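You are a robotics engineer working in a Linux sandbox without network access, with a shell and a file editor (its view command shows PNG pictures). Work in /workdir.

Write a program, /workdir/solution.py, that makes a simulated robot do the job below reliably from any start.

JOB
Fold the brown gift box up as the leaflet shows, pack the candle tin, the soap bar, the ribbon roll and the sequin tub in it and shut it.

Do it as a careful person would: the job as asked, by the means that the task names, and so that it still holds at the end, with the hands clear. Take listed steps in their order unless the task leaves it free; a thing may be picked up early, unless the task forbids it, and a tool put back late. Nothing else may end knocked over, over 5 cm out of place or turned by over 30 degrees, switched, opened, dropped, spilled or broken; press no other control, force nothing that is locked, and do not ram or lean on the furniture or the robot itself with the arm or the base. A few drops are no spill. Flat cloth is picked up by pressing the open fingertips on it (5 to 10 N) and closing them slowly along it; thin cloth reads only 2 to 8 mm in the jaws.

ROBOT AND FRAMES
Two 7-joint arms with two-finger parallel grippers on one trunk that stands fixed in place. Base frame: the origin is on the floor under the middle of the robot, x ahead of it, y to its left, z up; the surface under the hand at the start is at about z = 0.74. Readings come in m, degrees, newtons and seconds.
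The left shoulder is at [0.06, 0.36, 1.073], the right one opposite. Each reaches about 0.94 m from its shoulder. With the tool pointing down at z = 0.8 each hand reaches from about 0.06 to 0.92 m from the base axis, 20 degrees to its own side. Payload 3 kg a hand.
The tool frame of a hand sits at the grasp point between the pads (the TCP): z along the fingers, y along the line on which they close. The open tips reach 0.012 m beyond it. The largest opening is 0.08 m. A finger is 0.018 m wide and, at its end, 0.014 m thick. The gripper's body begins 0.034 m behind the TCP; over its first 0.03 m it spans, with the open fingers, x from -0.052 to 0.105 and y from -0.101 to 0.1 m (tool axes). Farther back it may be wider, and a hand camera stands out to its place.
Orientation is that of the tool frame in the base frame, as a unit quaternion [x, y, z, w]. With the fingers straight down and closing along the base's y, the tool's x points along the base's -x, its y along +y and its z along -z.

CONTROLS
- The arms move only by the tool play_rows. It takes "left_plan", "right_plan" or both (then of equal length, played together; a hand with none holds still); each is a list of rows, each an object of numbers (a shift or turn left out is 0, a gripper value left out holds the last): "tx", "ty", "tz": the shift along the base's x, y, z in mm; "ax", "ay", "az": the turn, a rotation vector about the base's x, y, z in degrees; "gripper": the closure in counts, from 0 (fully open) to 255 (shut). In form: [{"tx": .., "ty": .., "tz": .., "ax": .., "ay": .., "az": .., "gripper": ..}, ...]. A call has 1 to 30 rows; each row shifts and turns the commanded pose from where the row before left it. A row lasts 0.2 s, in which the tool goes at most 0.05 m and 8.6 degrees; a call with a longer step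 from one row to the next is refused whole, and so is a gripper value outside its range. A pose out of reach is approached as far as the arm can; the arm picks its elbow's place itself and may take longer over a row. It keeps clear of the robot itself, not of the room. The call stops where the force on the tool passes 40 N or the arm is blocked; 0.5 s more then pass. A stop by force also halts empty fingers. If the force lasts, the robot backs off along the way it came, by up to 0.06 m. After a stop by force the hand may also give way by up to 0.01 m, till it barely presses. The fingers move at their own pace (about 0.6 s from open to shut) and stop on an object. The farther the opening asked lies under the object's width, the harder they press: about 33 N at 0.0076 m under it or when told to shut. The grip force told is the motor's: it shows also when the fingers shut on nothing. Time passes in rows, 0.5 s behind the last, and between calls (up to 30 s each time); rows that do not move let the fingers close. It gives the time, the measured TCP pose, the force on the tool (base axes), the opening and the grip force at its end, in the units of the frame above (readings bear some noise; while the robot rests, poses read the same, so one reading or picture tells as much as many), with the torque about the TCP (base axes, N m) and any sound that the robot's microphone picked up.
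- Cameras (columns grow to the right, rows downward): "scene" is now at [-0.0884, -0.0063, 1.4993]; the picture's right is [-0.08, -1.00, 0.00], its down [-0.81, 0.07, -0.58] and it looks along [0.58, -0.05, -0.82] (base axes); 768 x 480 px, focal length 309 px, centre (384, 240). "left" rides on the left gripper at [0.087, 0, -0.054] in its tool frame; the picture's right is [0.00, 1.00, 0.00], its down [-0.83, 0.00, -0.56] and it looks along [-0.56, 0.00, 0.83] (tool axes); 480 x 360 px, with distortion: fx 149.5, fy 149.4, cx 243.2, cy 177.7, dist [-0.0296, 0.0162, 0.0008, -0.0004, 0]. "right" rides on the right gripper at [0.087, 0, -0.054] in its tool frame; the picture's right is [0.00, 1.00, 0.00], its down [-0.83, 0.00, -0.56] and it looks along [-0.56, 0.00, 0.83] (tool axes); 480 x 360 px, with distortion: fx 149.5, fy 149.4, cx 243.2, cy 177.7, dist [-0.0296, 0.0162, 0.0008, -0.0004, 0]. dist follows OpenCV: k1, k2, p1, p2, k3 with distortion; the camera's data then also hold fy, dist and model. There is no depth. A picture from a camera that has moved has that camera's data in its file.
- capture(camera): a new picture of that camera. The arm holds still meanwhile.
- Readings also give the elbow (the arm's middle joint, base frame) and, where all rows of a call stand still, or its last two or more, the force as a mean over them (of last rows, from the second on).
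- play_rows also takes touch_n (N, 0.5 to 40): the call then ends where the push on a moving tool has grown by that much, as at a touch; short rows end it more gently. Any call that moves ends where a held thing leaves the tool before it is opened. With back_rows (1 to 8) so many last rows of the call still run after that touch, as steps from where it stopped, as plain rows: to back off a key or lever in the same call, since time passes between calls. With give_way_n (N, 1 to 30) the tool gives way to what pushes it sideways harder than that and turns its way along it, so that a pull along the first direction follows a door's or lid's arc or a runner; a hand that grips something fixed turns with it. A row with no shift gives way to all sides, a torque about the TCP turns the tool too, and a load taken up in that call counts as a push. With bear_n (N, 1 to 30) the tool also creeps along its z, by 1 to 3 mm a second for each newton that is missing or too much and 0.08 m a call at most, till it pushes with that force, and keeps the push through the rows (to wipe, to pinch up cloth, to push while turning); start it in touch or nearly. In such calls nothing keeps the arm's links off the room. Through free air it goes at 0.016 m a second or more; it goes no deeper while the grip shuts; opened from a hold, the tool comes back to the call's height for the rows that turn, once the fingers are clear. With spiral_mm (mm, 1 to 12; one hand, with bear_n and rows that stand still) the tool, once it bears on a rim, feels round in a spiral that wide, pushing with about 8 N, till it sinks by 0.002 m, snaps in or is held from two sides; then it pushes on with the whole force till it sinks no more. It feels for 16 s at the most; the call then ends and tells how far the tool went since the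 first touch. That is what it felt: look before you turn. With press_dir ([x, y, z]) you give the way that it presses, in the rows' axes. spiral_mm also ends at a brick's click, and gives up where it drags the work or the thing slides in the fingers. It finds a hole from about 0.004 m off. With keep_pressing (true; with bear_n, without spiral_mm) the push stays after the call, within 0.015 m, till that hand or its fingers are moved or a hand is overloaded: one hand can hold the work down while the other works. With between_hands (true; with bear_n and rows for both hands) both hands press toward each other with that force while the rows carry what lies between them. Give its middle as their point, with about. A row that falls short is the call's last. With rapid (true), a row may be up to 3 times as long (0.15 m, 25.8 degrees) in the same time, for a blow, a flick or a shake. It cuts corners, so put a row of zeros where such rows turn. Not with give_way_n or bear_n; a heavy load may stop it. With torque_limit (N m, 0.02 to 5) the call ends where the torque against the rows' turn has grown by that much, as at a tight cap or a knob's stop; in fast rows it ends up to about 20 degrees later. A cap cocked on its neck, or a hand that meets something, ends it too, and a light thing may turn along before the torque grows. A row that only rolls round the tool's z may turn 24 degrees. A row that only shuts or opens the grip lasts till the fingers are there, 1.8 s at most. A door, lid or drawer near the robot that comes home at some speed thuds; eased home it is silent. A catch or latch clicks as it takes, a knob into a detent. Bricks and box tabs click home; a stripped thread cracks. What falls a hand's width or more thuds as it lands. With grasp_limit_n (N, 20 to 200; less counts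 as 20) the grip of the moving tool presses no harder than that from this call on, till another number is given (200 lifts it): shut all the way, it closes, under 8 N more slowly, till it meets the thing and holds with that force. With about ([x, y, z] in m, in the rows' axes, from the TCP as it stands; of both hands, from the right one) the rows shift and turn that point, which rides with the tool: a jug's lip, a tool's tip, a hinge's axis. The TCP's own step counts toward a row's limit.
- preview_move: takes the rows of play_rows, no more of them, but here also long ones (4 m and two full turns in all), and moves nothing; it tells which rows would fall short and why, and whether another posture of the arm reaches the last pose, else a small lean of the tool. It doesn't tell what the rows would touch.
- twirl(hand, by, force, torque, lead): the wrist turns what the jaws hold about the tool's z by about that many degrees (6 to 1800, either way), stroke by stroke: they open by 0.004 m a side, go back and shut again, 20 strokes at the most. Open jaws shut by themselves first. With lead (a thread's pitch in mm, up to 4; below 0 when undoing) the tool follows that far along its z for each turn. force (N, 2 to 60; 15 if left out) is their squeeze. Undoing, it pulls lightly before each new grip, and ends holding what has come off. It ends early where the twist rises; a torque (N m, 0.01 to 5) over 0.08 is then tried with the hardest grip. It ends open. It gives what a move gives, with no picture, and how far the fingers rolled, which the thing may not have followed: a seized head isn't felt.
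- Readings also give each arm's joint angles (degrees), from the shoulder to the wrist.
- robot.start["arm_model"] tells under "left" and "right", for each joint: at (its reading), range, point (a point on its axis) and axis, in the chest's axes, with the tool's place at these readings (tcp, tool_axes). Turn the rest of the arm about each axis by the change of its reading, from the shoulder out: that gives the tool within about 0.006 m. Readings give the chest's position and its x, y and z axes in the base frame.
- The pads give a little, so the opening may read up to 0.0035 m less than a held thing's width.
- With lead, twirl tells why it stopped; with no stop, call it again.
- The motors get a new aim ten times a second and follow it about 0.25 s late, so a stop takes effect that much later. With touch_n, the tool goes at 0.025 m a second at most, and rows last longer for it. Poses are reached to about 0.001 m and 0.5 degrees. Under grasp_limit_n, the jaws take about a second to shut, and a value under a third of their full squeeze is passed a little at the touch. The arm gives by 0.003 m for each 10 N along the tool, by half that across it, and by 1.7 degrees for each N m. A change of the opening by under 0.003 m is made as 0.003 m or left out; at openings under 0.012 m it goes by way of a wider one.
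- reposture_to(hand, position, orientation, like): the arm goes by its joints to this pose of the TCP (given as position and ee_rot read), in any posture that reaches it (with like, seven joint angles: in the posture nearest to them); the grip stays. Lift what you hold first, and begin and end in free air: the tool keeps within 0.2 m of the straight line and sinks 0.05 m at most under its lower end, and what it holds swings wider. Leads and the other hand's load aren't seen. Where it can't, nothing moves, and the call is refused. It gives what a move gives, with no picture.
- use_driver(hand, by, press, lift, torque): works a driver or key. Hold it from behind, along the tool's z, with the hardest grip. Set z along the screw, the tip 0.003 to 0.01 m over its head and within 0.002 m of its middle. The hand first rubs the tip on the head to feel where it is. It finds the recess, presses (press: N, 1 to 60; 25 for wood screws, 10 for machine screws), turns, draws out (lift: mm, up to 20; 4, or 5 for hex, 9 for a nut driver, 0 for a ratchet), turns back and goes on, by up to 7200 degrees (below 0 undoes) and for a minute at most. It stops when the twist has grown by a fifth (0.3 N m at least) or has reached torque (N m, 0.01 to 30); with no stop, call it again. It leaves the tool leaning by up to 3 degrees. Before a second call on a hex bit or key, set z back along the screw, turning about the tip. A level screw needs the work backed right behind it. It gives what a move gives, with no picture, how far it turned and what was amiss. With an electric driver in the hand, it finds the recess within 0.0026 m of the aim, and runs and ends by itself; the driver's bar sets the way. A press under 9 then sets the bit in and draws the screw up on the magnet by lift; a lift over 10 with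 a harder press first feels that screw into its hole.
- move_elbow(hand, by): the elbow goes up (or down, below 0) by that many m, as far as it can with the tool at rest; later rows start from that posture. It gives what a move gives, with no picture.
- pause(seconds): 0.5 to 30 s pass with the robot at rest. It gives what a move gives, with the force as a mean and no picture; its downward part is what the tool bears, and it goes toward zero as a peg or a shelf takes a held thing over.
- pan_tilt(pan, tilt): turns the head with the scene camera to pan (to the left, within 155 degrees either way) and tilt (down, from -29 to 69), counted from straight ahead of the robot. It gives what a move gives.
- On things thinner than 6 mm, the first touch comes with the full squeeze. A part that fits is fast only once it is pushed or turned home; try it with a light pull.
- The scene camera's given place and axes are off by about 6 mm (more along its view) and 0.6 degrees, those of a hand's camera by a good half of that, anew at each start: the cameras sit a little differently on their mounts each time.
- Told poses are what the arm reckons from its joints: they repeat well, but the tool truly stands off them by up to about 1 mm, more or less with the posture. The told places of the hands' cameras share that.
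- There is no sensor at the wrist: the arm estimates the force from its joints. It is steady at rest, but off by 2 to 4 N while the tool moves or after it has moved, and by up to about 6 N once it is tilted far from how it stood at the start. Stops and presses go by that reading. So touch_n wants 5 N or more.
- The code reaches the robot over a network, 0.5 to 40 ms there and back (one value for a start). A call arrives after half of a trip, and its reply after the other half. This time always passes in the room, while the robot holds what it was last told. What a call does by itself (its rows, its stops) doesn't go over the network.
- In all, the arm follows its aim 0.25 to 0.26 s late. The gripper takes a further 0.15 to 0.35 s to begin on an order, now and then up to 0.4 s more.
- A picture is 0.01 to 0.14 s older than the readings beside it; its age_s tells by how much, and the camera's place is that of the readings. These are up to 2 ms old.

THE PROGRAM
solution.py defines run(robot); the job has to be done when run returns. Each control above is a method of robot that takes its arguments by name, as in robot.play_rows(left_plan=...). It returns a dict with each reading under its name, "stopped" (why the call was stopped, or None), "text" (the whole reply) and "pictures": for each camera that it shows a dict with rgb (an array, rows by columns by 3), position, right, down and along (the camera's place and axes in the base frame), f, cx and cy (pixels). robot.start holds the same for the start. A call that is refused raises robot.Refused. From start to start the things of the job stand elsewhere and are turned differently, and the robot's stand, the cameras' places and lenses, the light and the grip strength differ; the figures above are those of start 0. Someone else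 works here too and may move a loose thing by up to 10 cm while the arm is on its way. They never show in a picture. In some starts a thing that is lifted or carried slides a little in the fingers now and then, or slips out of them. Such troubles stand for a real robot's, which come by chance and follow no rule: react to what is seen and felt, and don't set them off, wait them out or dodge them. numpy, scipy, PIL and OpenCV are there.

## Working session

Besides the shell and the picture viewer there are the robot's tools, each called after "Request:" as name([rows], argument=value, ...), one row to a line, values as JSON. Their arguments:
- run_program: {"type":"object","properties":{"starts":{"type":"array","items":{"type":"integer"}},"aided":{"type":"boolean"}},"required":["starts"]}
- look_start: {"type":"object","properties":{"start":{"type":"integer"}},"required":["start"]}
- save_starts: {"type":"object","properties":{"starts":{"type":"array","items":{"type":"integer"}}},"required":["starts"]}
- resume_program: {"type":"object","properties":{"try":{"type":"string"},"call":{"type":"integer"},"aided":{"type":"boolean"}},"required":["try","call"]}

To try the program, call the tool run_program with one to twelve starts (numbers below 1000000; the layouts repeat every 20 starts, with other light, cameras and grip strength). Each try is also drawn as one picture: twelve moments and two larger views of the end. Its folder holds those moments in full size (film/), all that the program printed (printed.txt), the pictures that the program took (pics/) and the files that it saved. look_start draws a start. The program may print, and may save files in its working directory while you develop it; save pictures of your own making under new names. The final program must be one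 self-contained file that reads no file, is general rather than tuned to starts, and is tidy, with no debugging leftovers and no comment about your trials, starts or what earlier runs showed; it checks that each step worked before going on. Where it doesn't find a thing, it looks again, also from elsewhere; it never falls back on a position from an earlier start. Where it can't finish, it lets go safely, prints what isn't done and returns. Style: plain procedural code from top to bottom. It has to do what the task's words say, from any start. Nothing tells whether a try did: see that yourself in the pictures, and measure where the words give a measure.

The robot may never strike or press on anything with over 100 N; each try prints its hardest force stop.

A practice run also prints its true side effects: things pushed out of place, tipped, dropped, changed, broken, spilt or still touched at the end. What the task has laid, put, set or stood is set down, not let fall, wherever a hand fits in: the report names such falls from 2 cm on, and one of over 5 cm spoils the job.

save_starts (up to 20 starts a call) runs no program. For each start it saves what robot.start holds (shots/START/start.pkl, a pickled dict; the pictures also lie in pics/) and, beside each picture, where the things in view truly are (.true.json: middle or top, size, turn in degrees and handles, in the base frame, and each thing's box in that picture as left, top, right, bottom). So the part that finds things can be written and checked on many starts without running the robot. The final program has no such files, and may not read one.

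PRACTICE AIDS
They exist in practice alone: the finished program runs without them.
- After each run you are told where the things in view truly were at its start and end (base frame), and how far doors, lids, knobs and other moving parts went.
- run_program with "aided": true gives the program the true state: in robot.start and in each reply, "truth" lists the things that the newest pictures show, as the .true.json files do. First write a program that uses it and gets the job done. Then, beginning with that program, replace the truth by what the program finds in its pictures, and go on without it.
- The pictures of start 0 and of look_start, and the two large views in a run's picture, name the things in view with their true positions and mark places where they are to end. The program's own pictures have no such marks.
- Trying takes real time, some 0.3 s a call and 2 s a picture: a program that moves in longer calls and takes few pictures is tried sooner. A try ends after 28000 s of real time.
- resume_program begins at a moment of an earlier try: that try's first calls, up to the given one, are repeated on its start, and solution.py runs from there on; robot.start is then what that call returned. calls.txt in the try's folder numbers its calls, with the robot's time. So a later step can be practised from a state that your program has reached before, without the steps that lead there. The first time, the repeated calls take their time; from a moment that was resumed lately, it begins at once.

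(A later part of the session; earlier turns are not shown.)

```bash
cd /workdir; cat dev/main.py; ls dev dev/old; ls runs | tail -5
```

```text
"""Fold the gift box up, pack it and shut it.

Lengths are in mm and angles in degrees. Box coordinates start under the middle of the box's floor,
with y toward the lid and x away from the robot. A stop is (place, axes, opening) of a hand.
"""
import contextlib
import math
import re

import cv2
import numpy as np
from scipy.optimize import least_squares
from scipy.spatial import ConvexHull
from scipy.spatial.distance import cdist
from scipy.spatial.transform import Rotation

X, Y, Z = np.eye(3)
TABLE = 740.0
CARD = 2.8
TIP = 12.0
FINGER = 14.0
BASES = {"left": np.array([60.0, 360.0, 0.0]), "right": np.array([60.0, -360.0, 0.0])}
OUTWARD = {"left": Y, "right": -Y}
OVERHEAD = 1e6 * Z

state = {}


class Trouble(Exception):
    """A step cannot be done."""


# Shapes

def unit(v):
    return np.asarray(v, float) / np.linalg.norm(v)


def sin(degrees):
    return np.sin(np.radians(degrees))


def cos(degrees):
    return np.cos(np.radians(degrees))


def prism(outline, top, foot=0):
    """The corners of an upright convex body, from one half of its outline."""
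    return np.array([(sx * x, y, z) for x, y in outline for sx in (1, -1) for z in (foot, top)], float)


def drum(radius, top, foot=0):
    return prism([(radius * sin(a), radius * cos(a)) for a in range(0, 181, 15)], top, foot)


def frame_of(pose):
    """Origin and axes for a pose (x, y, yaw); mirrored where x would else point toward the robot."""
    axes = Rotation.from_euler("z", pose[2], degrees=True).as_matrix()
    return np.array([pose[0], pose[1], TABLE]), axes * [np.sign(axes[0, 0]) or 1, 1, 1]


def placed(body, pose):
    origin, axes = frame_of(pose)
    return origin + np.asarray(body, float) @ axes.T


def rim_of(points):
    """Points 1 mm apart round the convex outline."""
    corners = cv2.convexHull(np.float32(points[:, :2]))[:, 0]
    return np.vstack([np.linspace(a, b, round(math.dist(a, b)), endpoint=False)
                      for a, b in zip(corners, np.roll(corners, 1, 0))])


PANELS = {
    "floor": prism([(96.5, -91.5), (96.5, 144)], CARD),
    "sides": prism([(139, -149), (148.5, -131), (150, -88), (150, 87), (148.5, 129), (139, 147)], CARD),
    "front wall": prism([(91, -203.2), (94.5, -145), (94.5, -91.5)], CARD),
    "lid": prism([(93, 144), (93, 318.6)], CARD),
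    "wings": prism([(92, 150), (109, 156), (123, 170), (137.7, 199), (137.7, 293), (92, 311.5)], CARD),
    "flap": prism([(88, 317), (76, 363.2)], CARD),
}
TRAY = prism([(97.3, -92), (97.3, 87)], 55)

# A tint is (log red/green, log blue/green), counted from the table's pink.
CARD_TINT = np.array([-0.01, -0.30])
ITEMS = {
    "candle tin": dict(tint=(0.02, 0.40), within=0.17, coloured=drum(20, 26, 25), body=drum(27, 26), width=54),
    "soap bar": dict(tint=(-0.50, -0.26), within=0.20, body=prism([(35, -22), (35, 22)], 24), width=44, label=45),
    "ribbon roll": dict(tint=(0.35, 0.16), within=0.24, body=drum(22, 20), width=44),
    "sequin tub": dict(tint=(-0.03, -1.05), within=0.42, body=drum(22, 25), width=44),
}


# Moving

def measured(hand):
    reading = state["reading"]
    return np.array(reading[hand + "_position"]) * 1000, Rotation.from_quat(reading[hand + "_ee_rot"]).as_matrix()


def opening(hand):
    return 1000 * state["reading"][hand + "_gripper_width"]


def in_reach(hand, stop):
    """The stop, leaned just enough if the wrist would else come too near the shoulder or too far from it."""
    place, axes, gap = stop
    away = unit((place - BASES[hand]) * [1, 1, 0])
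    for lean in sorted(np.arange(-25, 25, 0.5), key=abs):
        leaned = Rotation.from_rotvec(np.cross(Z, away) * lean, degrees=True).as_matrix() @ axes
        fingers = leaned[:, 2]
        wrist = place - 207 * fingers - 88 * unit(away - fingers * (away @ fingers))
        if 240 < math.dist(wrist, BASES[hand] + 1073 * Z) < 707:
            return place, leaned, gap
    return stop


def rows_for(hand, stops, speed):
    """Stops one row apart; a wide turn of the wrist goes by way of the middle of its range."""
    place, axes, _ = state["aim"][hand]
    rows = []
    for new_place, new_axes, gap in stops:
        legs = [(new_place, new_axes)]
        if np.trace(axes.T @ new_axes) < -0.5:
            legs.insert(0, ((place + new_place) / 2, np.column_stack([-X, Y, -Z])))
        for end_place, end_axes in legs:
            spin = Rotation.from_matrix(end_axes @ axes.T).as_rotvec(degrees=True)
            count = math.ceil(max(1, math.dist(end_place, place) / (0.2 * speed), np.linalg.norm(spin) / 8) - 1e-6)
            for part in np.arange(1, count + 1) / count:
                turned = Rotation.from_rotvec(spin * part, degrees=True).as_matrix() @ axes
                rows.append((place + (end_place - place) * part, turned, gap))
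            place, axes = end_place, end_axes
    return rows


def aim_as_measured(hands):
    for hand in hands:
        state["aim"][hand] = (*measured(hand), state["aim"][hand][2])


def plan_for(hand, rows):
    """The steps from the hand's aim through the rows, which become its aim."""
    plan = []
    for place, axes, gap in rows:
        old_place, old_axes, _ = state["aim"][hand]
        spin = Rotation.from_matrix(axes @ old_axes.T).as_rotvec(degrees=True)
        step = dict(zip(("tx", "ty", "tz", "ax", "ay", "az"), np.round([*(place - old_place), *spin], 4).tolist()))
        plan.append(dict(step, gripper=int(round(255 * (1 - min(gap, 80) / 80)))))
        state["aim"][hand] = (place, axes, gap)
    return plan


def move_both(robot, ways, speed=200, **options):
    """Lead each hand through its stops; tells whether all of them were reached.

    A force that only just reaches the limit, or comes as the jaws shut, counts as a jolt:
    the idle hand takes its place again and the move goes on.
    """
    aims = {hand: rows_for(hand, [in_reach(hand, row) for row in rows_for(hand, stops, speed)], speed)
            for hand, stops in ways.items()}
    count = max(len(rows) for rows in aims.values())
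    aims = {hand: rows + rows[-1:] * (count - len(rows)) for hand, rows in aims.items()}
    idle = {hand: state["aim"][hand] for hand in BASES if hand not in ways}
    done = 0
    while done < count:
        plans = {hand + "_plan": plan_for(hand, rows[done:done + 30]) for hand, rows in aims.items()}
        reading = state["reading"] = robot.play_rows(**plans, **options)
        state["clicks"] += reading["text"].count("click")
        overload = re.search(r"stopped in row (\d+).* passed its limit at (\d+) N", reading["text"])
        if overload:
            aim_as_measured(BASES)
            state["jolts"] += 1
            if (int(overload[2]) > 40 and count > 1) or state["jolts"] > 3:
                raise Trouble("a hand met something")
            for hand, stop in idle.items():
                move(robot, hand, [stop], speed=25)
            done += int(overload[1]) - 1
        elif reading["stopped"] or "out of reach" in reading["text"]:
            aim_as_measured(ways)
            return False
        else:
            done += 30
    return True


def move(robot, hand, stops, speed=200, **options):
    return move_both(robot, {hand: stops}, speed, **options)


def set_jaws(robot, hand, gap, **options):
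    move(robot, hand, [(*state["aim"][hand][:2], gap)], **options)
    return opening(hand)


def at(point, camera, gap, fingers=-Z, across=0.0, side=X, ahead=0.0, pose=None):
    """The stop that puts a spot of the fingertips' end on a point of the box (or of another pose).

    The spot lies across from the jaws' middle toward side, and ahead of it toward the camera.
    """
    origin, frame = frame_of(state["box"] if pose is None else pose)
    z = unit(fingers)
    x = unit(camera - z * (camera @ z))
    y = np.cross(z, x)
    y = y if y @ side > 0 else -y
    place = origin + frame @ (np.asarray(point, float) - TIP * z - across * y - ahead * x)
    x, z = frame @ x, frame @ z
    return place, np.column_stack([x, np.cross(z, x), z]), gap


def above(hand, spot, height, roll, gap=80):
    """An upright stop over a spot of the table, the camera rolled outward from the robot's side."""
    return at((spot[0], spot[1], height), -X * cos(roll) + OUTWARD[hand] * sin(roll), gap, pose=(0, 0, 0))


def raised(stop, height):
    place, axes, gap = stop
    return np.array([place[0], place[1], max(place[2], TABLE + height)]), axes, gap


def shifted(stop, by):
    return stop[0] + by, stop[1], stop[2]


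def leaning(toward, degrees):
    """The fingers' direction when the wrist leans toward a level direction."""
    return -Z * cos(degrees) - toward * sin(degrees)


def pressed(hand, stop, sink):
    """The aim that presses straight down; the arm, as it gives, would else slide away from its base."""
    back = BASES[hand] - stop[0] * [1, 1, 0]
    return shifted(stop, sink * (0.38 * unit(back) - Z))


def over_to(hand, stop, height=90):
    """The way up, across and, once the jaws have had their time, down to a stop."""
    aim = state["aim"][hand]
    return [raised(aim, height), *[raised(stop, height)] * (1 if aim[2] == stop[2] else 7), stop]


def rise(robot, hand, height):
    move(robot, hand, [raised(state["aim"][hand], height)])


def higher_first():
    return sorted(BASES, key=lambda hand: -state["aim"][hand][0][2])


def hold(robot, hand, stop, sink, height):
    move(robot, hand, over_to(hand, shifted(stop, 8 * Z), height))
    move(robot, hand, [shifted(stop, Z), pressed(hand, stop, sink)], speed=12)


def set_elbow(robot, hand):
    """Bring the elbow, which wanders over many moves, a little outward, where the wrists have room side by side."""
    place, axes, gap = state["aim"][hand]
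    heading = math.degrees(math.atan2((BASES[hand] - place) @ OUTWARD[hand], place[0] - BASES[hand][0]))
    state["reading"] = robot.reposture_to(
        hand=hand, position=(place / 1000).tolist(), orientation=Rotation.from_matrix(axes).as_quat().tolist(),
        like=[heading - 20, 10, 20, 140, -20, 35, -70])
    state["aim"][hand] = (*measured(hand), gap)


# Seeing

def capture(robot, camera):
    """A picture with each pixel's tint; the table's pink and the card are its commonest pair of colours."""
    picture = dict(robot.capture(camera=camera)["pictures"][camera], camera=camera)
    rgb = cv2.GaussianBlur(picture["rgb"].astype(np.float32) + 1, (0, 0), 0.6)
    tint = np.log(rgb[..., [0, 2]] / rgb[..., [1]])
    if camera not in state["pink"]:
        counts = cv2.GaussianBlur(np.histogram2d(*tint.reshape(-1, 2).T, 200, [(-1, 1)] * 2)[0], (0, 0), 1.5)
        pairs = counts * np.roll(counts, np.rint(-100 * CARD_TINT).astype(int), (0, 1))
        state["pink"][camera] = np.array(np.unravel_index(pairs.argmax(), pairs.shape)) / 100 - 0.995
    picture["tint"] = (tint - state["pink"][camera]).astype(np.float32)
    picture["tint"][rgb.max(axis=2) < 35] = np.nan
    return picture


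def lens(picture):
    """The camera's place and axes, corrected for the way it sits on its mount."""
    mount = state["mount"].get(picture["camera"], np.zeros(6))
    axes = np.column_stack([picture["right"], picture["down"], picture["along"]])
    return (1000 * np.array(picture["position"]) + axes @ mount[:3],
            axes @ Rotation.from_rotvec(mount[3:], degrees=True).as_matrix())


def grid(middle, half, step):
    steps = np.arange(-(half // step), half // step + 1) * step
    return np.stack(np.meshgrid(middle[0] + steps, middle[1] + steps, [TABLE], indexing="ij"), axis=-1)[:, :, 0]


def tints_at(picture, points):
    eye, axes = lens(picture)
    x, y, depth = np.moveaxis((points - eye) @ axes, -1, 0)
    x, y = (np.clip(v / np.maximum(depth, 1e-3), -5, 5) for v in (x, y))
    k1, k2, p1, p2, k3 = picture.get("dist", [0] * 5)
    r2 = x * x + y * y
    bulge = 1 + r2 * (k1 + r2 * (k2 + r2 * k3))
    column = picture["cx"] - 0.5 + picture["f"] * (x * bulge + 2 * p1 * x * y + p2 * (r2 + 2 * x * x))
    row = picture["cy"] - 0.5 + picture.get("fy", picture["f"]) * (y * bulge + p1 * (r2 + 2 * y * y) + 2 * p2 * x * y)
    row[r2 > 4.5] = -9
    return cv2.remap(picture["tint"], np.float32(column), np.float32(row), cv2.INTER_LINEAR, borderValue=(np.nan, np.nan))


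def like(tints, tint, within):
    return np.uint8(np.linalg.norm(tints - tint, axis=-1) < within)


def beside(mask, solid, reach):
    return cv2.dilate(cv2.erode(mask, np.ones((solid, solid))), np.ones((reach, reach)))


def outside(points, eye, pose, bodies):
    """How far points of the table lie outside the outline of the bodies, as seen from the eye."""
    gaps = []
    for body in bodies:
        rays = placed(body, pose) - eye
        sides = ConvexHull(eye[:2] + rays[:, :2] * (TABLE - eye[2]) / rays[:, 2:]).equations
        gaps.append((points[..., :2] @ sides[:, :2].T + sides[:, 2]).max(axis=-1))
    return np.min(gaps, axis=0)


def card_edges(picture, pose):
    """Rays, in the camera's axes, to where card meets table."""
    points = grid(pose, 420, 1)
    tints = tints_at(picture, points)
    border = cv2.morphologyEx(np.uint8(tints[..., 1] < CARD_TINT[1] / 3), cv2.MORPH_GRADIENT, np.ones((3, 3)))
    border &= beside(like(tints, 0, 0.11), 5, 15) & beside(like(tints, CARD_TINT, 0.16), 5, 15)
    eye, axes = lens(picture)
    return (points[(border > 0) & (points[..., 0] > state["edge"] + 8)][::3] - eye) @ axes


def edge_misses(picture, rays, pose):
    eye, axes = lens(picture)
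    rays = rays @ axes.T
    return outside(eye + rays * (TABLE - eye[2]) / rays[:, 2:], eye, pose, state["bodies"].values())


def search_box(pictures, middle, half, yaws):
    """The rough pose at which the box covers the most card next to the table, and the least table."""
    step, size = 4, 420
    points, patch = grid(middle, half + size, step), grid(middle, size, step)
    views = []
    for picture in pictures:
        tints = tints_at(picture, points)
        table = like(tints, 0, 0.11)
        views.append((lens(picture)[0], np.float32(like(tints, CARD_TINT, 0.13) & beside(table, 3, 9)) - table))
    found = []
    for yaw in yaws:
        score = 0
        for eye, view in views:
            covered = outside(patch, eye, (*middle[:2], yaw), state["bodies"].values()) < 0
            score += cv2.matchTemplate(view, np.float32(covered), cv2.TM_CCORR)
        found.append((score.max(), *grid(middle, half, step).reshape(-1, 3)[score.argmax(), :2], yaw))
    return np.array(max(found)[1:])


def fit_box(pictures, pose, cameras=()):
    """Fit the pose, and the mounts of the cameras named, to the card's edges; also counts the points that fit."""
    edges = [(picture, card_edges(picture, pose)) for picture in pictures]

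    def misses(values):
        state["mount"].update(zip(cameras, values[3:].reshape(-1, 6)))
        seen = [edge_misses(picture, rays, values[:3]) * 250 / np.linalg.norm(rays, axis=1) for picture, rays in edges]
        return np.concatenate([*seen, (values[:3] - pose) / 20, values[3:] / 10])

    values = np.concatenate([pose, np.zeros(6 * len(cameras))])
< truncated lines 370-668 >
...]:
        asked = -3
        for _ in range(5):
            move(robot, hand, [shifted(start, level + asked * out)], speed=25)
            found = (measured(hand)[0] - start[0]) @ out
            if found - asked > 0.7 * depth:
                break
            asked = max(found - 1.1 * depth, -20)
        pushes = np.interp(range(len(arc)), (first, len(arc)), (depth, 2))
        way = [shifted(stop, level + (found - push) * out) for stop, push in zip(arc[:count], pushes)]
        move(robot, hand, way + way[-1:] * 3)
        if count < len(arc):
            clear = shifted(start, level + (found + 5) * out)
            move(robot, hand, way[:1:-1] + [raised(clear, way[2][0][2] - TABLE), shifted(clear, 3 * Z)], speed=50)
            move(robot, hand, [shifted(clear, -Z)], speed=10)
    return np.clip(found + 1, -5, 5) * out


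def pinch(robot, hand, point, camera, lean=0):
    """Close the jaws lightly where a flap should stand, which also sets it upright; tells whether it is there."""
    move(robot, hand, over_to(hand, at(point, camera, 56, leaning(camera, lean)), 80))
    found = set_jaws(robot, hand, 0, grasp_limit_n=20)
    set_jaws(robot, hand, 40, grasp_limit_n=200)
    rise(robot, hand, 80)
    return 1.5 < found < 6


def crease(robot, hand, hinge, out, length, camera, final, lean=0, overhangs=False):
    """Lift a flat flap by its edge and bend it over, so far that it springs back to upright."""
    hinge = np.array([*hinge, 0.0])

    def corner(reach, height, angle):
        fingers = leaning(camera, np.interp(angle, (10, 90), (lean / 3, lean))) + np.interp(angle, (20, 90), (0.03, -0.15)) * out
        return at(hinge + reach * out + height * Z, camera, 0, fingers, -FINGER, out, 9)

    def stands():
        return pinch(robot, hand, hinge - 10 * camera + (length - 16) * Z, camera, lean)

    offset = 0
    if state["tries"] and stands():
        move(robot, hand, over_to(hand, corner(36, length - 12, 75)))
    else:
        offset = lift_edge(robot, hand, [corner(length * cos(a), length * sin(a), a) for a in range(0, 61, 4)], out, 7, overhangs)
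    way = [corner(length * cos(a) + CARD / 2, length * sin(a) - 10, a) for a in (75, 90)]
    way += [corner((length - 10) * cos(a) + CARD / 2 * sin(a), (length - 10) * sin(a) + CARD / 2 * (1 - cos(a)), a)
            for a in np.linspace(105, final, 4)]
    way = [shifted(stop, offset) for stop in way]
    move(robot, hand, way + way[-1:] * 30, speed=50)
    bent = (measured(hand)[0] - way[-1][0])[2] < 7
    move(robot, hand, way[-2:-5:-1] + [corner(8, length - 10, 105), corner(8, 68, 105)], speed=80)
    upright, pose = stands(), state["box"]
    stand_by(robot)
    return bent and upright and off_by(hinge, pose) < 7


def fold_side(robot, sx):
    front, back = slide_box(robot)
    hold_box(robot, back, (-sx * 25, 70, CARD), -X, 80)
    state["bodies"].pop("sides", None)
    return crease(robot, front, (sx * 96.5, -78), sx * X, 53.5, -Y, 166, 10, sx < 0)


def turn_ear(robot, hand, sx):
    """Turn a front ear between the jaws; a push would tip the loose side in and jam the ear on the card below."""
    fingers = leaning(sx * X, 7)

    def on_ear(angle, gap):
        ray = Rotation.from_rotvec(sx * angle * fingers, degrees=True).apply(-Y)
        return at((sx * 96.5, -88, CARD / 2) - 32 * fingers + 34 * ray, ray, gap, fingers)

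    move(robot, hand, over_to(hand, on_ear(-25, 56)))
    if 1.5 < set_jaws(robot, hand, 0, grasp_limit_n=20) < 6:
        move(robot, hand, [on_ear(angle, 0) for angle in [*range(-20, 101, 6), *[100] * 15, 90, 80, 70, 60]])
    set_jaws(robot, hand, 30, grasp_limit_n=200)


def push_ear(robot, hand, sx, sy, first, final):
    """Push an ear round, so far that it springs back to square."""
    hinge = np.array([sx * 100, sy * 88.0, 36.0])
    out, along = sx * X, sy * Y

    def push(angle):
        ray = along * cos(angle) - out * sin(angle)
        normal = out * cos(angle) + along * sin(angle)
        return at(hinge + 42 * ray + normal * (CARD / 2 + FINGER * abs(normal[0]) + 9 * abs(normal[1])), along, 0)

    move(robot, hand, over_to(hand, push(first)))
    move(robot, hand, [push(a) for a in np.linspace(first, final, 14)] + [push(final)] * 15, speed=60)
    move(robot, hand, [push(120), push(100), push(70), raised(push(70), 90)], speed=100)


def fold_front_ears(robot):
    front, back = slide_box(robot)
    hold_box(robot, back, (0, 145, CARD), -X, 80)
    for sx in (1, -1):
        turn_ear(robot, front, sx)
        push_ear(robot, front, sx, -1, 15, 158)
    sides = [pinch(robot, front, (sx * 96, -55, 38), -Y) for sx in (-1, 1)]
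    return all(sides + [pinch(robot, front, (sx * 62, -89.7, 38), -X) for sx in (1, -1)])


def roll_front_wall(robot):
    """Raise the front wall, roll its inner half over the ears and press the tabs home.

    The inner half is curled before the wall is upright, since a wall pushed past upright levers the ears into its way.
    """
    def face(wall, curl, reach):
        angles = np.array([wall, wall + curl / 2, wall + curl, wall + curl - 90])
        lengths = np.array([53.1, 7.1, reach, CARD / 2])
        return np.array([0, -91.8 - lengths @ cos(angles), CARD / 2 + lengths @ sin(angles)])

    def push(wall, curl, reach, lean):
        return at(face(wall, curl, reach), -X, 56, leaning(-Y, lean), 28 + FINGER, Y)

    def squeeze(x, wall, curl, reach, lean, slack=0):
        point = face(wall, curl, reach) + x * X
        gap = ((point[1] + 93.2) * sin(wall) + point[2] * cos(wall)) / sin(wall + lean) + slack
        return at(point, -X, gap, leaning(-Y, lean), gap / 2, Y)

    front, back = slide_box(robot)
    hold_box(robot, back, (-56, 105, CARD), -X, 80)
    state["bodies"].pop("front wall", None)
    arc = [push(a, a, 51, -2) for a in np.linspace(0, 19, 12)]
    arc += [push(*stage) for stage in np.linspace((19, 19, 51, -2), (30, 32, 51, -8), 9)[1:]]
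    lift_edge(robot, front, arc, -Y, 12)
    for stage in ((30, 42, 50, -20), (30, 60, 47, -22), (33, 82, 45, -22), (40, 102, 43, -12), (53, 102, 43, 2)):
        move(robot, front, [push(*stage)], speed=50)
    for stage in ((65, 98, 31, 20, 17), (73, 96, 30, 36, 17), (87, 84, 28, 32)):
        move(robot, front, [squeeze(0, *stage)] * 3, speed=30)
    for stage in ((87, 84, 28, 32), (87, 98, 28, 27), (86, 110, 29, 24), (86, 120, 31, 20), (86, 130, 34, 15),
                  (87, 140, 38, 10), (87, 148, 42, 5), (88, 155, 46, 0)):
        move(robot, front, [squeeze(32, *stage)] * 3, speed=30)
    if not any(seat_tabs(robot, front) for _ in range(4)):
        return False
    state["bodies"]["tray"] = TRAY
    return True


def seat_tabs(robot, hand):
    """Squeeze the doubled wall, rising so that its tabs ride over the floor; tells whether both click home.

    They meet their slots only while the wall is squeezed. The palm presses them in.
    """
    def press(y, sink, gap):
        move(robot, hand, [pressed(hand, at((32, y, 10), -X, gap), sink)] * 5, speed=10)

    move(robot, hand, [at((32, -94.5 + gap / 2, 22 - gap / 3), -X, gap) for gap in np.repeat((28, 24, 20, 16, 12), 2)], speed=30)
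    if 7 < set_jaws(robot, hand, 0, grasp_limit_n=20) < 12:
        for stage in ((-91, -7, 13), (-91, 1, 13), (-88.5, 1, 0), (-88.5, 8, 0)):
            press(*stage)
        press(-88.5, 8 + np.clip((27 - state["reading"][hand + "_force"][2]) / 2.2, 0, 8), 0)
        press(-88.5, 9, 18)
    move(robot, hand, [at((32, -86, 20), -X, 32)] * 4, speed=30, grasp_limit_n=200)
    return state["clicks"] >= 2


def fold_back_ears(robot):
    front, back = slide_box(robot)
    hold_box(robot, front, (0, -88.3, 56), -Y, 70, leaning(-Y, 8), ahead=5, force=16)
    for sx in (1, -1):
        push_ear(robot, back, sx, 1, -65, 155)
    return all([pinch(robot, back, (sx * 58, 87.5, 36), -X) for sx in (-1, 1)])


def fold_near_wing(robot):
    front, back = slide_box(robot)
    hold_box(robot, back, (22, 294, CARD), Y, 80, leaning(Y, 30), ahead=9)
    return crease(robot, front, (-92, 198), -X, 45, -Y, 164, 10, True)


def fold_far_wing(robot):
    front, back = slide_box(robot)
    hold_box(robot, front, (0, 194, CARD), -X, 80, leaning(Y, 3), 54, Y)
    state["bodies"].pop("wings", None)
    return crease(robot, back, (92, 288), X, 45, Y, 164, 20)


def fold_flap(robot):
    front, back = slide_box(robot)
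    hold_box(robot, front, (0, 194, CARD), -X, 80, leaning(Y, 3), 54, Y)
    state["bodies"].pop("flap", None)
    return crease(robot, back, (56, 317.2), Y, 45.5, -X, 135)


# The back wall and the lid

# The way of the hand behind the lid: back wall, lid, distance from the lid's crease, lean, roll, opening.
LID_WAY = np.array([(5, 0, 162, 45, 0, 0), (20, 2, 159, 55, 0, 0), (45, 10, 156, 55, 0, 0), (62, 14, 152, 45, 0, 0),
                    (90, 18, 135, 35, 90, 0), (90, 45, 95, 35, 90, 80), (90, 58, 62, 35, 90, 80), (90, 64, 64, 40, 90, 80)])


def lid_point(x, wall, lid, along, inward):
    angles = np.array([wall, wall + lid, wall + lid + 90])
    lengths = np.array([53, along, inward])
    return np.array([x, 91.4 + lengths @ cos(angles), CARD / 2 + lengths @ sin(angles)])


def lid_push(wall, lid, along, lean, roll, gap):
    point = lid_point(0, wall, lid, along, -CARD / 2 - 8 * abs(sin(wall + lid + lean)))
    return at(point, -Y * cos(roll) - X * sin(roll), gap, leaning(Y, lean), (gap + FINGER) / 2 * sin(roll), -Y)


def lid_way(first, last):
    stages = np.linspace(first, last, int(abs(last - first) * 6) + 1)
    return [lid_push(*(np.interp(stage, range(len(LID_WAY)), column) for column in LID_WAY.T)) for stage in stages]


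def straddle(lid, behind=0):
    """One finger on the lid and the other behind the back wall."""
    return lid_push(90, lid, (87 * cos(104 - lid) - behind - 1) / sin(lid), 104 - lid, 90, 80)


def hold_wall(robot, hand, spot, gap):
    """Hold a wall down from a hand that leans out of the lid's way."""
    hold_box(robot, hand, spot, Y, gap, leaning(-Y, 60), ahead=-9, force=14, height=110)


def behind_lid():
    return shifted(lid_way(0, 0)[0], 55 * frame_of(state["box"])[1] @ Y)


def open_lid(robot, hand):
    """Press the lid back, out of the way of the hands."""
    way = [at(lid_point(0, wall, 0, 52 - wall / 10, CARD / 2 + 3), -X, 0, leaning(-Y, 0.6 * wall)) for wall in range(70, -1, -10)]
    move(robot, hand, over_to(hand, way[0], 260))
    move(robot, hand, way + way[-1:] * 12 + way[:-5:-1], speed=80)


def raise_back_wall(robot):
    """Lift the lid by a wing till a hand fits under it, push the back wall upright, and open the lid for packing."""
    def on_wing(wall, gap):
        return at(lid_point(sx * 92, wall, wall / 5, 125, 24), Y, gap, leaning(Y, 20 - wall))

    front, back = stand_by(robot)
    sx = 1 if state["box"][0] < 520 else -1
    hold_wall(robot, front, (sx * 96.5, -52, 52.5), 0)
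    move(robot, back, over_to(back, on_wing(0, 30)))
    if not 1.5 < set_jaws(robot, back, 0, grasp_limit_n=20) < 6:
        return False
    state["bodies"] = {"tray": TRAY}
    move(robot, back, [on_wing(wall, 0) for wall in [*range(5, 56, 5), *[55] * 10, 45, 35, 22]], speed=100)
    set_jaws(robot, back, 30, grasp_limit_n=200)
    move(robot, back, over_to(back, behind_lid(), 200))
    move(robot, back, lid_way(0, 0) * 3 + lid_way(0, 4) + lid_way(4, 4) * 5, speed=100)
    upright = card_share(capture(robot, front), [lid_point(x, 90, 18, 45, 0) for x in range(-80, 81, 10)]) > 0.8
    move(robot, back, lid_way(4, 0.5) + [behind_lid()], speed=100)
    open_lid(robot, back)
    return upright


def lid_is_shut(robot):
    """From the front, the lid's round label lies level over the box; from behind, no card stands over the front wall."""
    front, back = (capture(robot, hand) for hand in stand_by(robot))
    bare = card_share(front, [(x, y, 56) for x in (-20, 0, 20) for y in range(-30, 41, 10)])
    ajar = card_share(back, [(x, -80, 66) for x in range(-60, 61, 10)])
    return bare < 0.1 and ajar < 0.3


def shut_lid(robot):
    """Swing the lid over, bend its flap in behind the front wall with the other hand, and lay it home."""
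    def tuck(*spots):
        move(robot, front, [at((0, y, z), Y, 70, leaning(-Y, 60), ahead=-9) for y, z in spots], speed=35)

    front, back = stand_by(robot)
    hold_wall(robot, front, (0, -91.5, 55), 70)
    move(robot, back, over_to(back, behind_lid(), 200), grasp_limit_n=200)
    move(robot, back, lid_way(0, 0) * 3 + lid_way(0, 7), speed=100)
    move(robot, back, [straddle(64)], speed=30)
    tuck((-90, 59), (-130, 62), (-130, 76))
    move(robot, back, [straddle(72)], speed=60)
    tuck((-112, 72), (-99, 63), (-86, 60))
    move(robot, back, [straddle(lid) for lid in np.arange(72.5, 78.1, 0.5)])
    tuck((-110, 62))
    move(robot, back, [straddle(lid) for lid in range(79, 94)] + [straddle(93)] * 15)
    move(robot, back, [straddle(88, 5), straddle(80, 5)], speed=40)
    move(robot, back, [raised(straddle(80, 15), 170)])
    return lid_is_shut(robot)


# The job

STEPS = [
    ("find the box", survey),
    *((f"make room by the {name}", put_aside, name) for name in ITEMS),
    ("slide the box square", slide_box),
    ("fold the far side up", fold_side, 1),
    ("fold the near side up", fold_side, -1),
    ("fold the front ears in", fold_front_ears),
    ("fold the front wall up and roll it over", roll_front_wall),
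    ("fold the back ears in", fold_back_ears),
    ("fold the near wing in", fold_near_wing),
    ("fold the far wing in", fold_far_wing),
    ("fold the flap in", fold_flap),
    ("fold the back wall up", raise_back_wall),
    *((f"pack the {name}", pack, name) for name in ITEMS),
    ("shut the lid", shut_lid),
]


def attempt(robot, step, *details):
    """Do a step, up to five times, till its check passes; gives None, or else why it failed."""
    for tries in range(5):
        state.update(tries=tries, jolts=0)
        try:
            if step(robot, *details):
                return None
            reason = "its check failed"
        except (Trouble, robot.Refused) as trouble:
            reason = str(trouble)
        for hand in higher_first():
            aim_as_measured(BASES)
            with contextlib.suppress(Trouble, robot.Refused):
                let_go(robot, hand)
    return reason


def run(robot):
    state.update(reading=robot.start, clicks=0, edge=0, pink={}, mount={}, items={}, slots=[], bodies=dict(PANELS))
    state["aim"] = {hand: (*measured(hand), opening(hand)) for hand in BASES}
    for number, (words, *step) in enumerate(STEPS):
        reason = attempt(robot, *step)
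        if reason:
            print(f"Could not {words}: {reason}. Not done:", "; ".join(rest[0] for rest in STEPS[number:]))
            return
    print("The box is folded, packed and shut.")
dev:
brief.sh
build.py
build.sh
dbg.py
dry.py
drys.sh
ed.py
kin.py
last.sh
layouts.pkl
layouts.py
main.py
old
part.sh
py
shots.py
vis.py

dev/old:
build.sh
dbg.py
dry.py
fold.py
lib0.py
lib1.py
motion.py
see.py
v082.py
v084.py
089_start117
090_start117
091_start117
092_start117
093_start117
```

```bash
cd /workdir; cat /tmp/e.py; cat dev/build.py; cat dev/brief.sh; cat dev/part.sh; cat dev/ed.py; cat dev/py
```

```text
def lid_way(first, last, farther=0):
    stages = np.linspace(first, last, int(abs(last - first) * 6) + 1)
    columns = (LID_WAY + [0, 0, farther, 0, 0, 0]).T
    return [lid_push(*(np.interp(stage, range(len(LID_WAY)), column) for column in columns)) for stage in stages]

def raise_back_wall(robot):
    def on_front(tilt, gap):
        turn = Rotation.from_rotvec(-tilt * X, degrees=True)
        return at(91.4 * Y + turn.apply((0, -180, 34)), -X, gap, leaning(Y, tilt))

    front, back = slide_box(robot)
    sx = 1 if state["box"][0] < 520 else -1
    move(robot, back, [shifted(state["aim"][back], 100 * OUTWARD[back])])
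    move(robot, front, over_to(front, on_front(0, 40)))
    if not 6 < set_jaws(robot, front, 0, grasp_limit_n=20) < 12:
        return False
    state["bodies"] = {"tray": TRAY}
    move(robot, front, [on_front(tilt, 0) for tilt in [*range(5, 51, 5), *[50] * 10]], speed=100)
    capture(robot, "scene")
    move(robot, front, [on_front(tilt, 0) for tilt in range(45, -1, -5)], speed=100)
    set_jaws(robot, front, 40, grasp_limit_n=200)
    stand_by(robot)
    hold_wall(robot, front, (sx * 96.5, -52, 52.5), 0)
    capture(robot, "scene"); log(angles(), tr()['lid']['pivot'])
    way = lid_way(0, 4, 45)
    behind = shifted(way[0], 25 * OUTWARD[back])
    move(robot, back, over_to(back, behind, 200))
    for k in range(0, len(way), 4):
        move(robot, back, way[k:k + 4], speed=100)
        capture(robot, front); capture(robot, "scene"); log('  ', {a: v for a, v in angles().items() if a in ('bw', 'lid', 'flap')}, tr()['lid']['pivot'])
    card_share(capture(robot, front), [lid_point(x, 90, 18, 45, 0) for x in range(-80, 81, 10)])
    move(robot, back, way[::-1] + [behind], speed=100)
    open_lid(robot, back)
    stand_by(robot)
    capture(robot, "scene")
    log(angles(), tr()['lid']['pivot'])
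    return True
STEPS.insert(11, STEPS.pop(14))
"""build.py [until=K] [maxfails=N] [resume=TRY:STEP] [exp=FILE]"""
import sys, pickle, base64, zlib; sys.path.insert(0,'/workdir/dev')
from kin import load_rec
s = ''.join(open(f'/workdir/dev/{n}.py').read() for n in ('main','kin','dbg'))
for a in sys.argv[1:]:
    k, v = a.split('=')
    if k == 'resume':
        t, step = v.split(':'); r = [r for r in load_rec(f'/workdir/runs/{t}/rec.pkl') if r['kind']=='step' and r['k']==int(step)][0]
        s += f"D.update(first={step}, n={r['n']}, saved={base64.b64encode(zlib.compress(pickle.dumps(r['state'])))!r})\n"; print('resume', t, 'call', r['n'])
    elif k == 'exp': s += open(v).read() + "\nSTEPS[:] = [(s[0], globals()[s[1].__name__], *s[2:]) for s in STEPS]\n"
    else: s += f"D[{k!r}] = {v}\n"
open('/workdir/solution.py','w').write(s)
#!/bin/bash
# brief.sh [run]: what stands out in each try of a run
r=${1:-$(ls /workdir/runs | tail -1 | cut -d_ -f1)}
for d in /workdir/runs/${r}_start*; do python3 - $d <<'P'
import sys,re
d=sys.argv[1]; print('##',d.split('/')[-1]); step=''; shown=''; prev=''; shares=[]
def out(s):
    global shown
    if shown!=step: print(step); shown=step
    print('  ',re.sub(r'^(\d+) [a-z_]+/',r'\1 ',s.strip())[:200])
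clr={}
for l in open(d+'/log.txt'):
    if re.match(r'== \d',l): step=l.strip()
    elif l.startswith('== end'): print(l.strip().replace("'",''), 'shares',*shares, 'CLR', {k:v for k,v in clr.items() if v[0]<6})
    elif l.startswith('=='): out(l)
    elif '!!' in l and not re.search('as much as was asked|left the tool|heard: click, click\'',l): out(prev); out(l[:150]); l=''
    elif 'card share' in l: shares.append(l.split()[-1])
    elif l.startswith('  track'):
        m=re.search(r'moved ([\d.]+).*?(?:err \[(.*?)\])?( |$)',l); e=re.search(r'err \[(.*?)\]',l)
        e=[abs(float(v)) for v in e[1].split()] if e else [0,0,0]
        if (float(m[1])>7 and 'slide' not in step) or 'track2' in l and (max(e[:2])>2 or e[2]>0.7): out(l)
    elif 'spot' in l and 'False' in l: out(l)
    elif re.search(r'LIM [0-2] |IKERR',l): out(l)
    m=re.search(r'CLR (-?\d+) (\S+) (\S+)',l)
    if m: k=step.split()[1]; clr[k]=min(clr.get(k,(99,)),(int(m[1]),m[2],m[3]))
    if not l.startswith('=='): prev=l
P
done
#!/bin/bash
# part.sh RUN START STEP: one step's log
awk -v k=$3 '/^== [0-9]/{on=($2==k)} on' /workdir/runs/$1_start$2/log.txt | awk '/stand_by|\/rise|let_go/ && !/CLR|LIM|IKERR|box\[|[a-zA-Z][a-vx-z]=|[a-zA-Z]w=|\]\// {next} {print}' | sed -E 's/^([0-9]+) [a-z_]+\//\1 /; s/\(the readings are.*//; s/ t=[0-9]+//' | sed 's/ |.*//' | cut -c1-190
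import sys
P='/workdir/dev/main.py'
def sub(a,b,path=P):
    s=open(path).read(); assert s.count(a)==1, (s.count(a), a); open(path,'w').write(s.replace(a,b))
def func(name,new,path=P):
    s=open(path).read(); a=s.index(f'\ndef {name}(')+1; b=s.index('\n\n\n',a) if '\n\n\n' in s[a:] else len(s)-1
    open(path,'w').write(s[:a]+new.strip('\n')+s[b:])
#!/bin/bash
PYTHONPATH=$PYTHONPATH:/workdir/dev exec python3 "$@"
```

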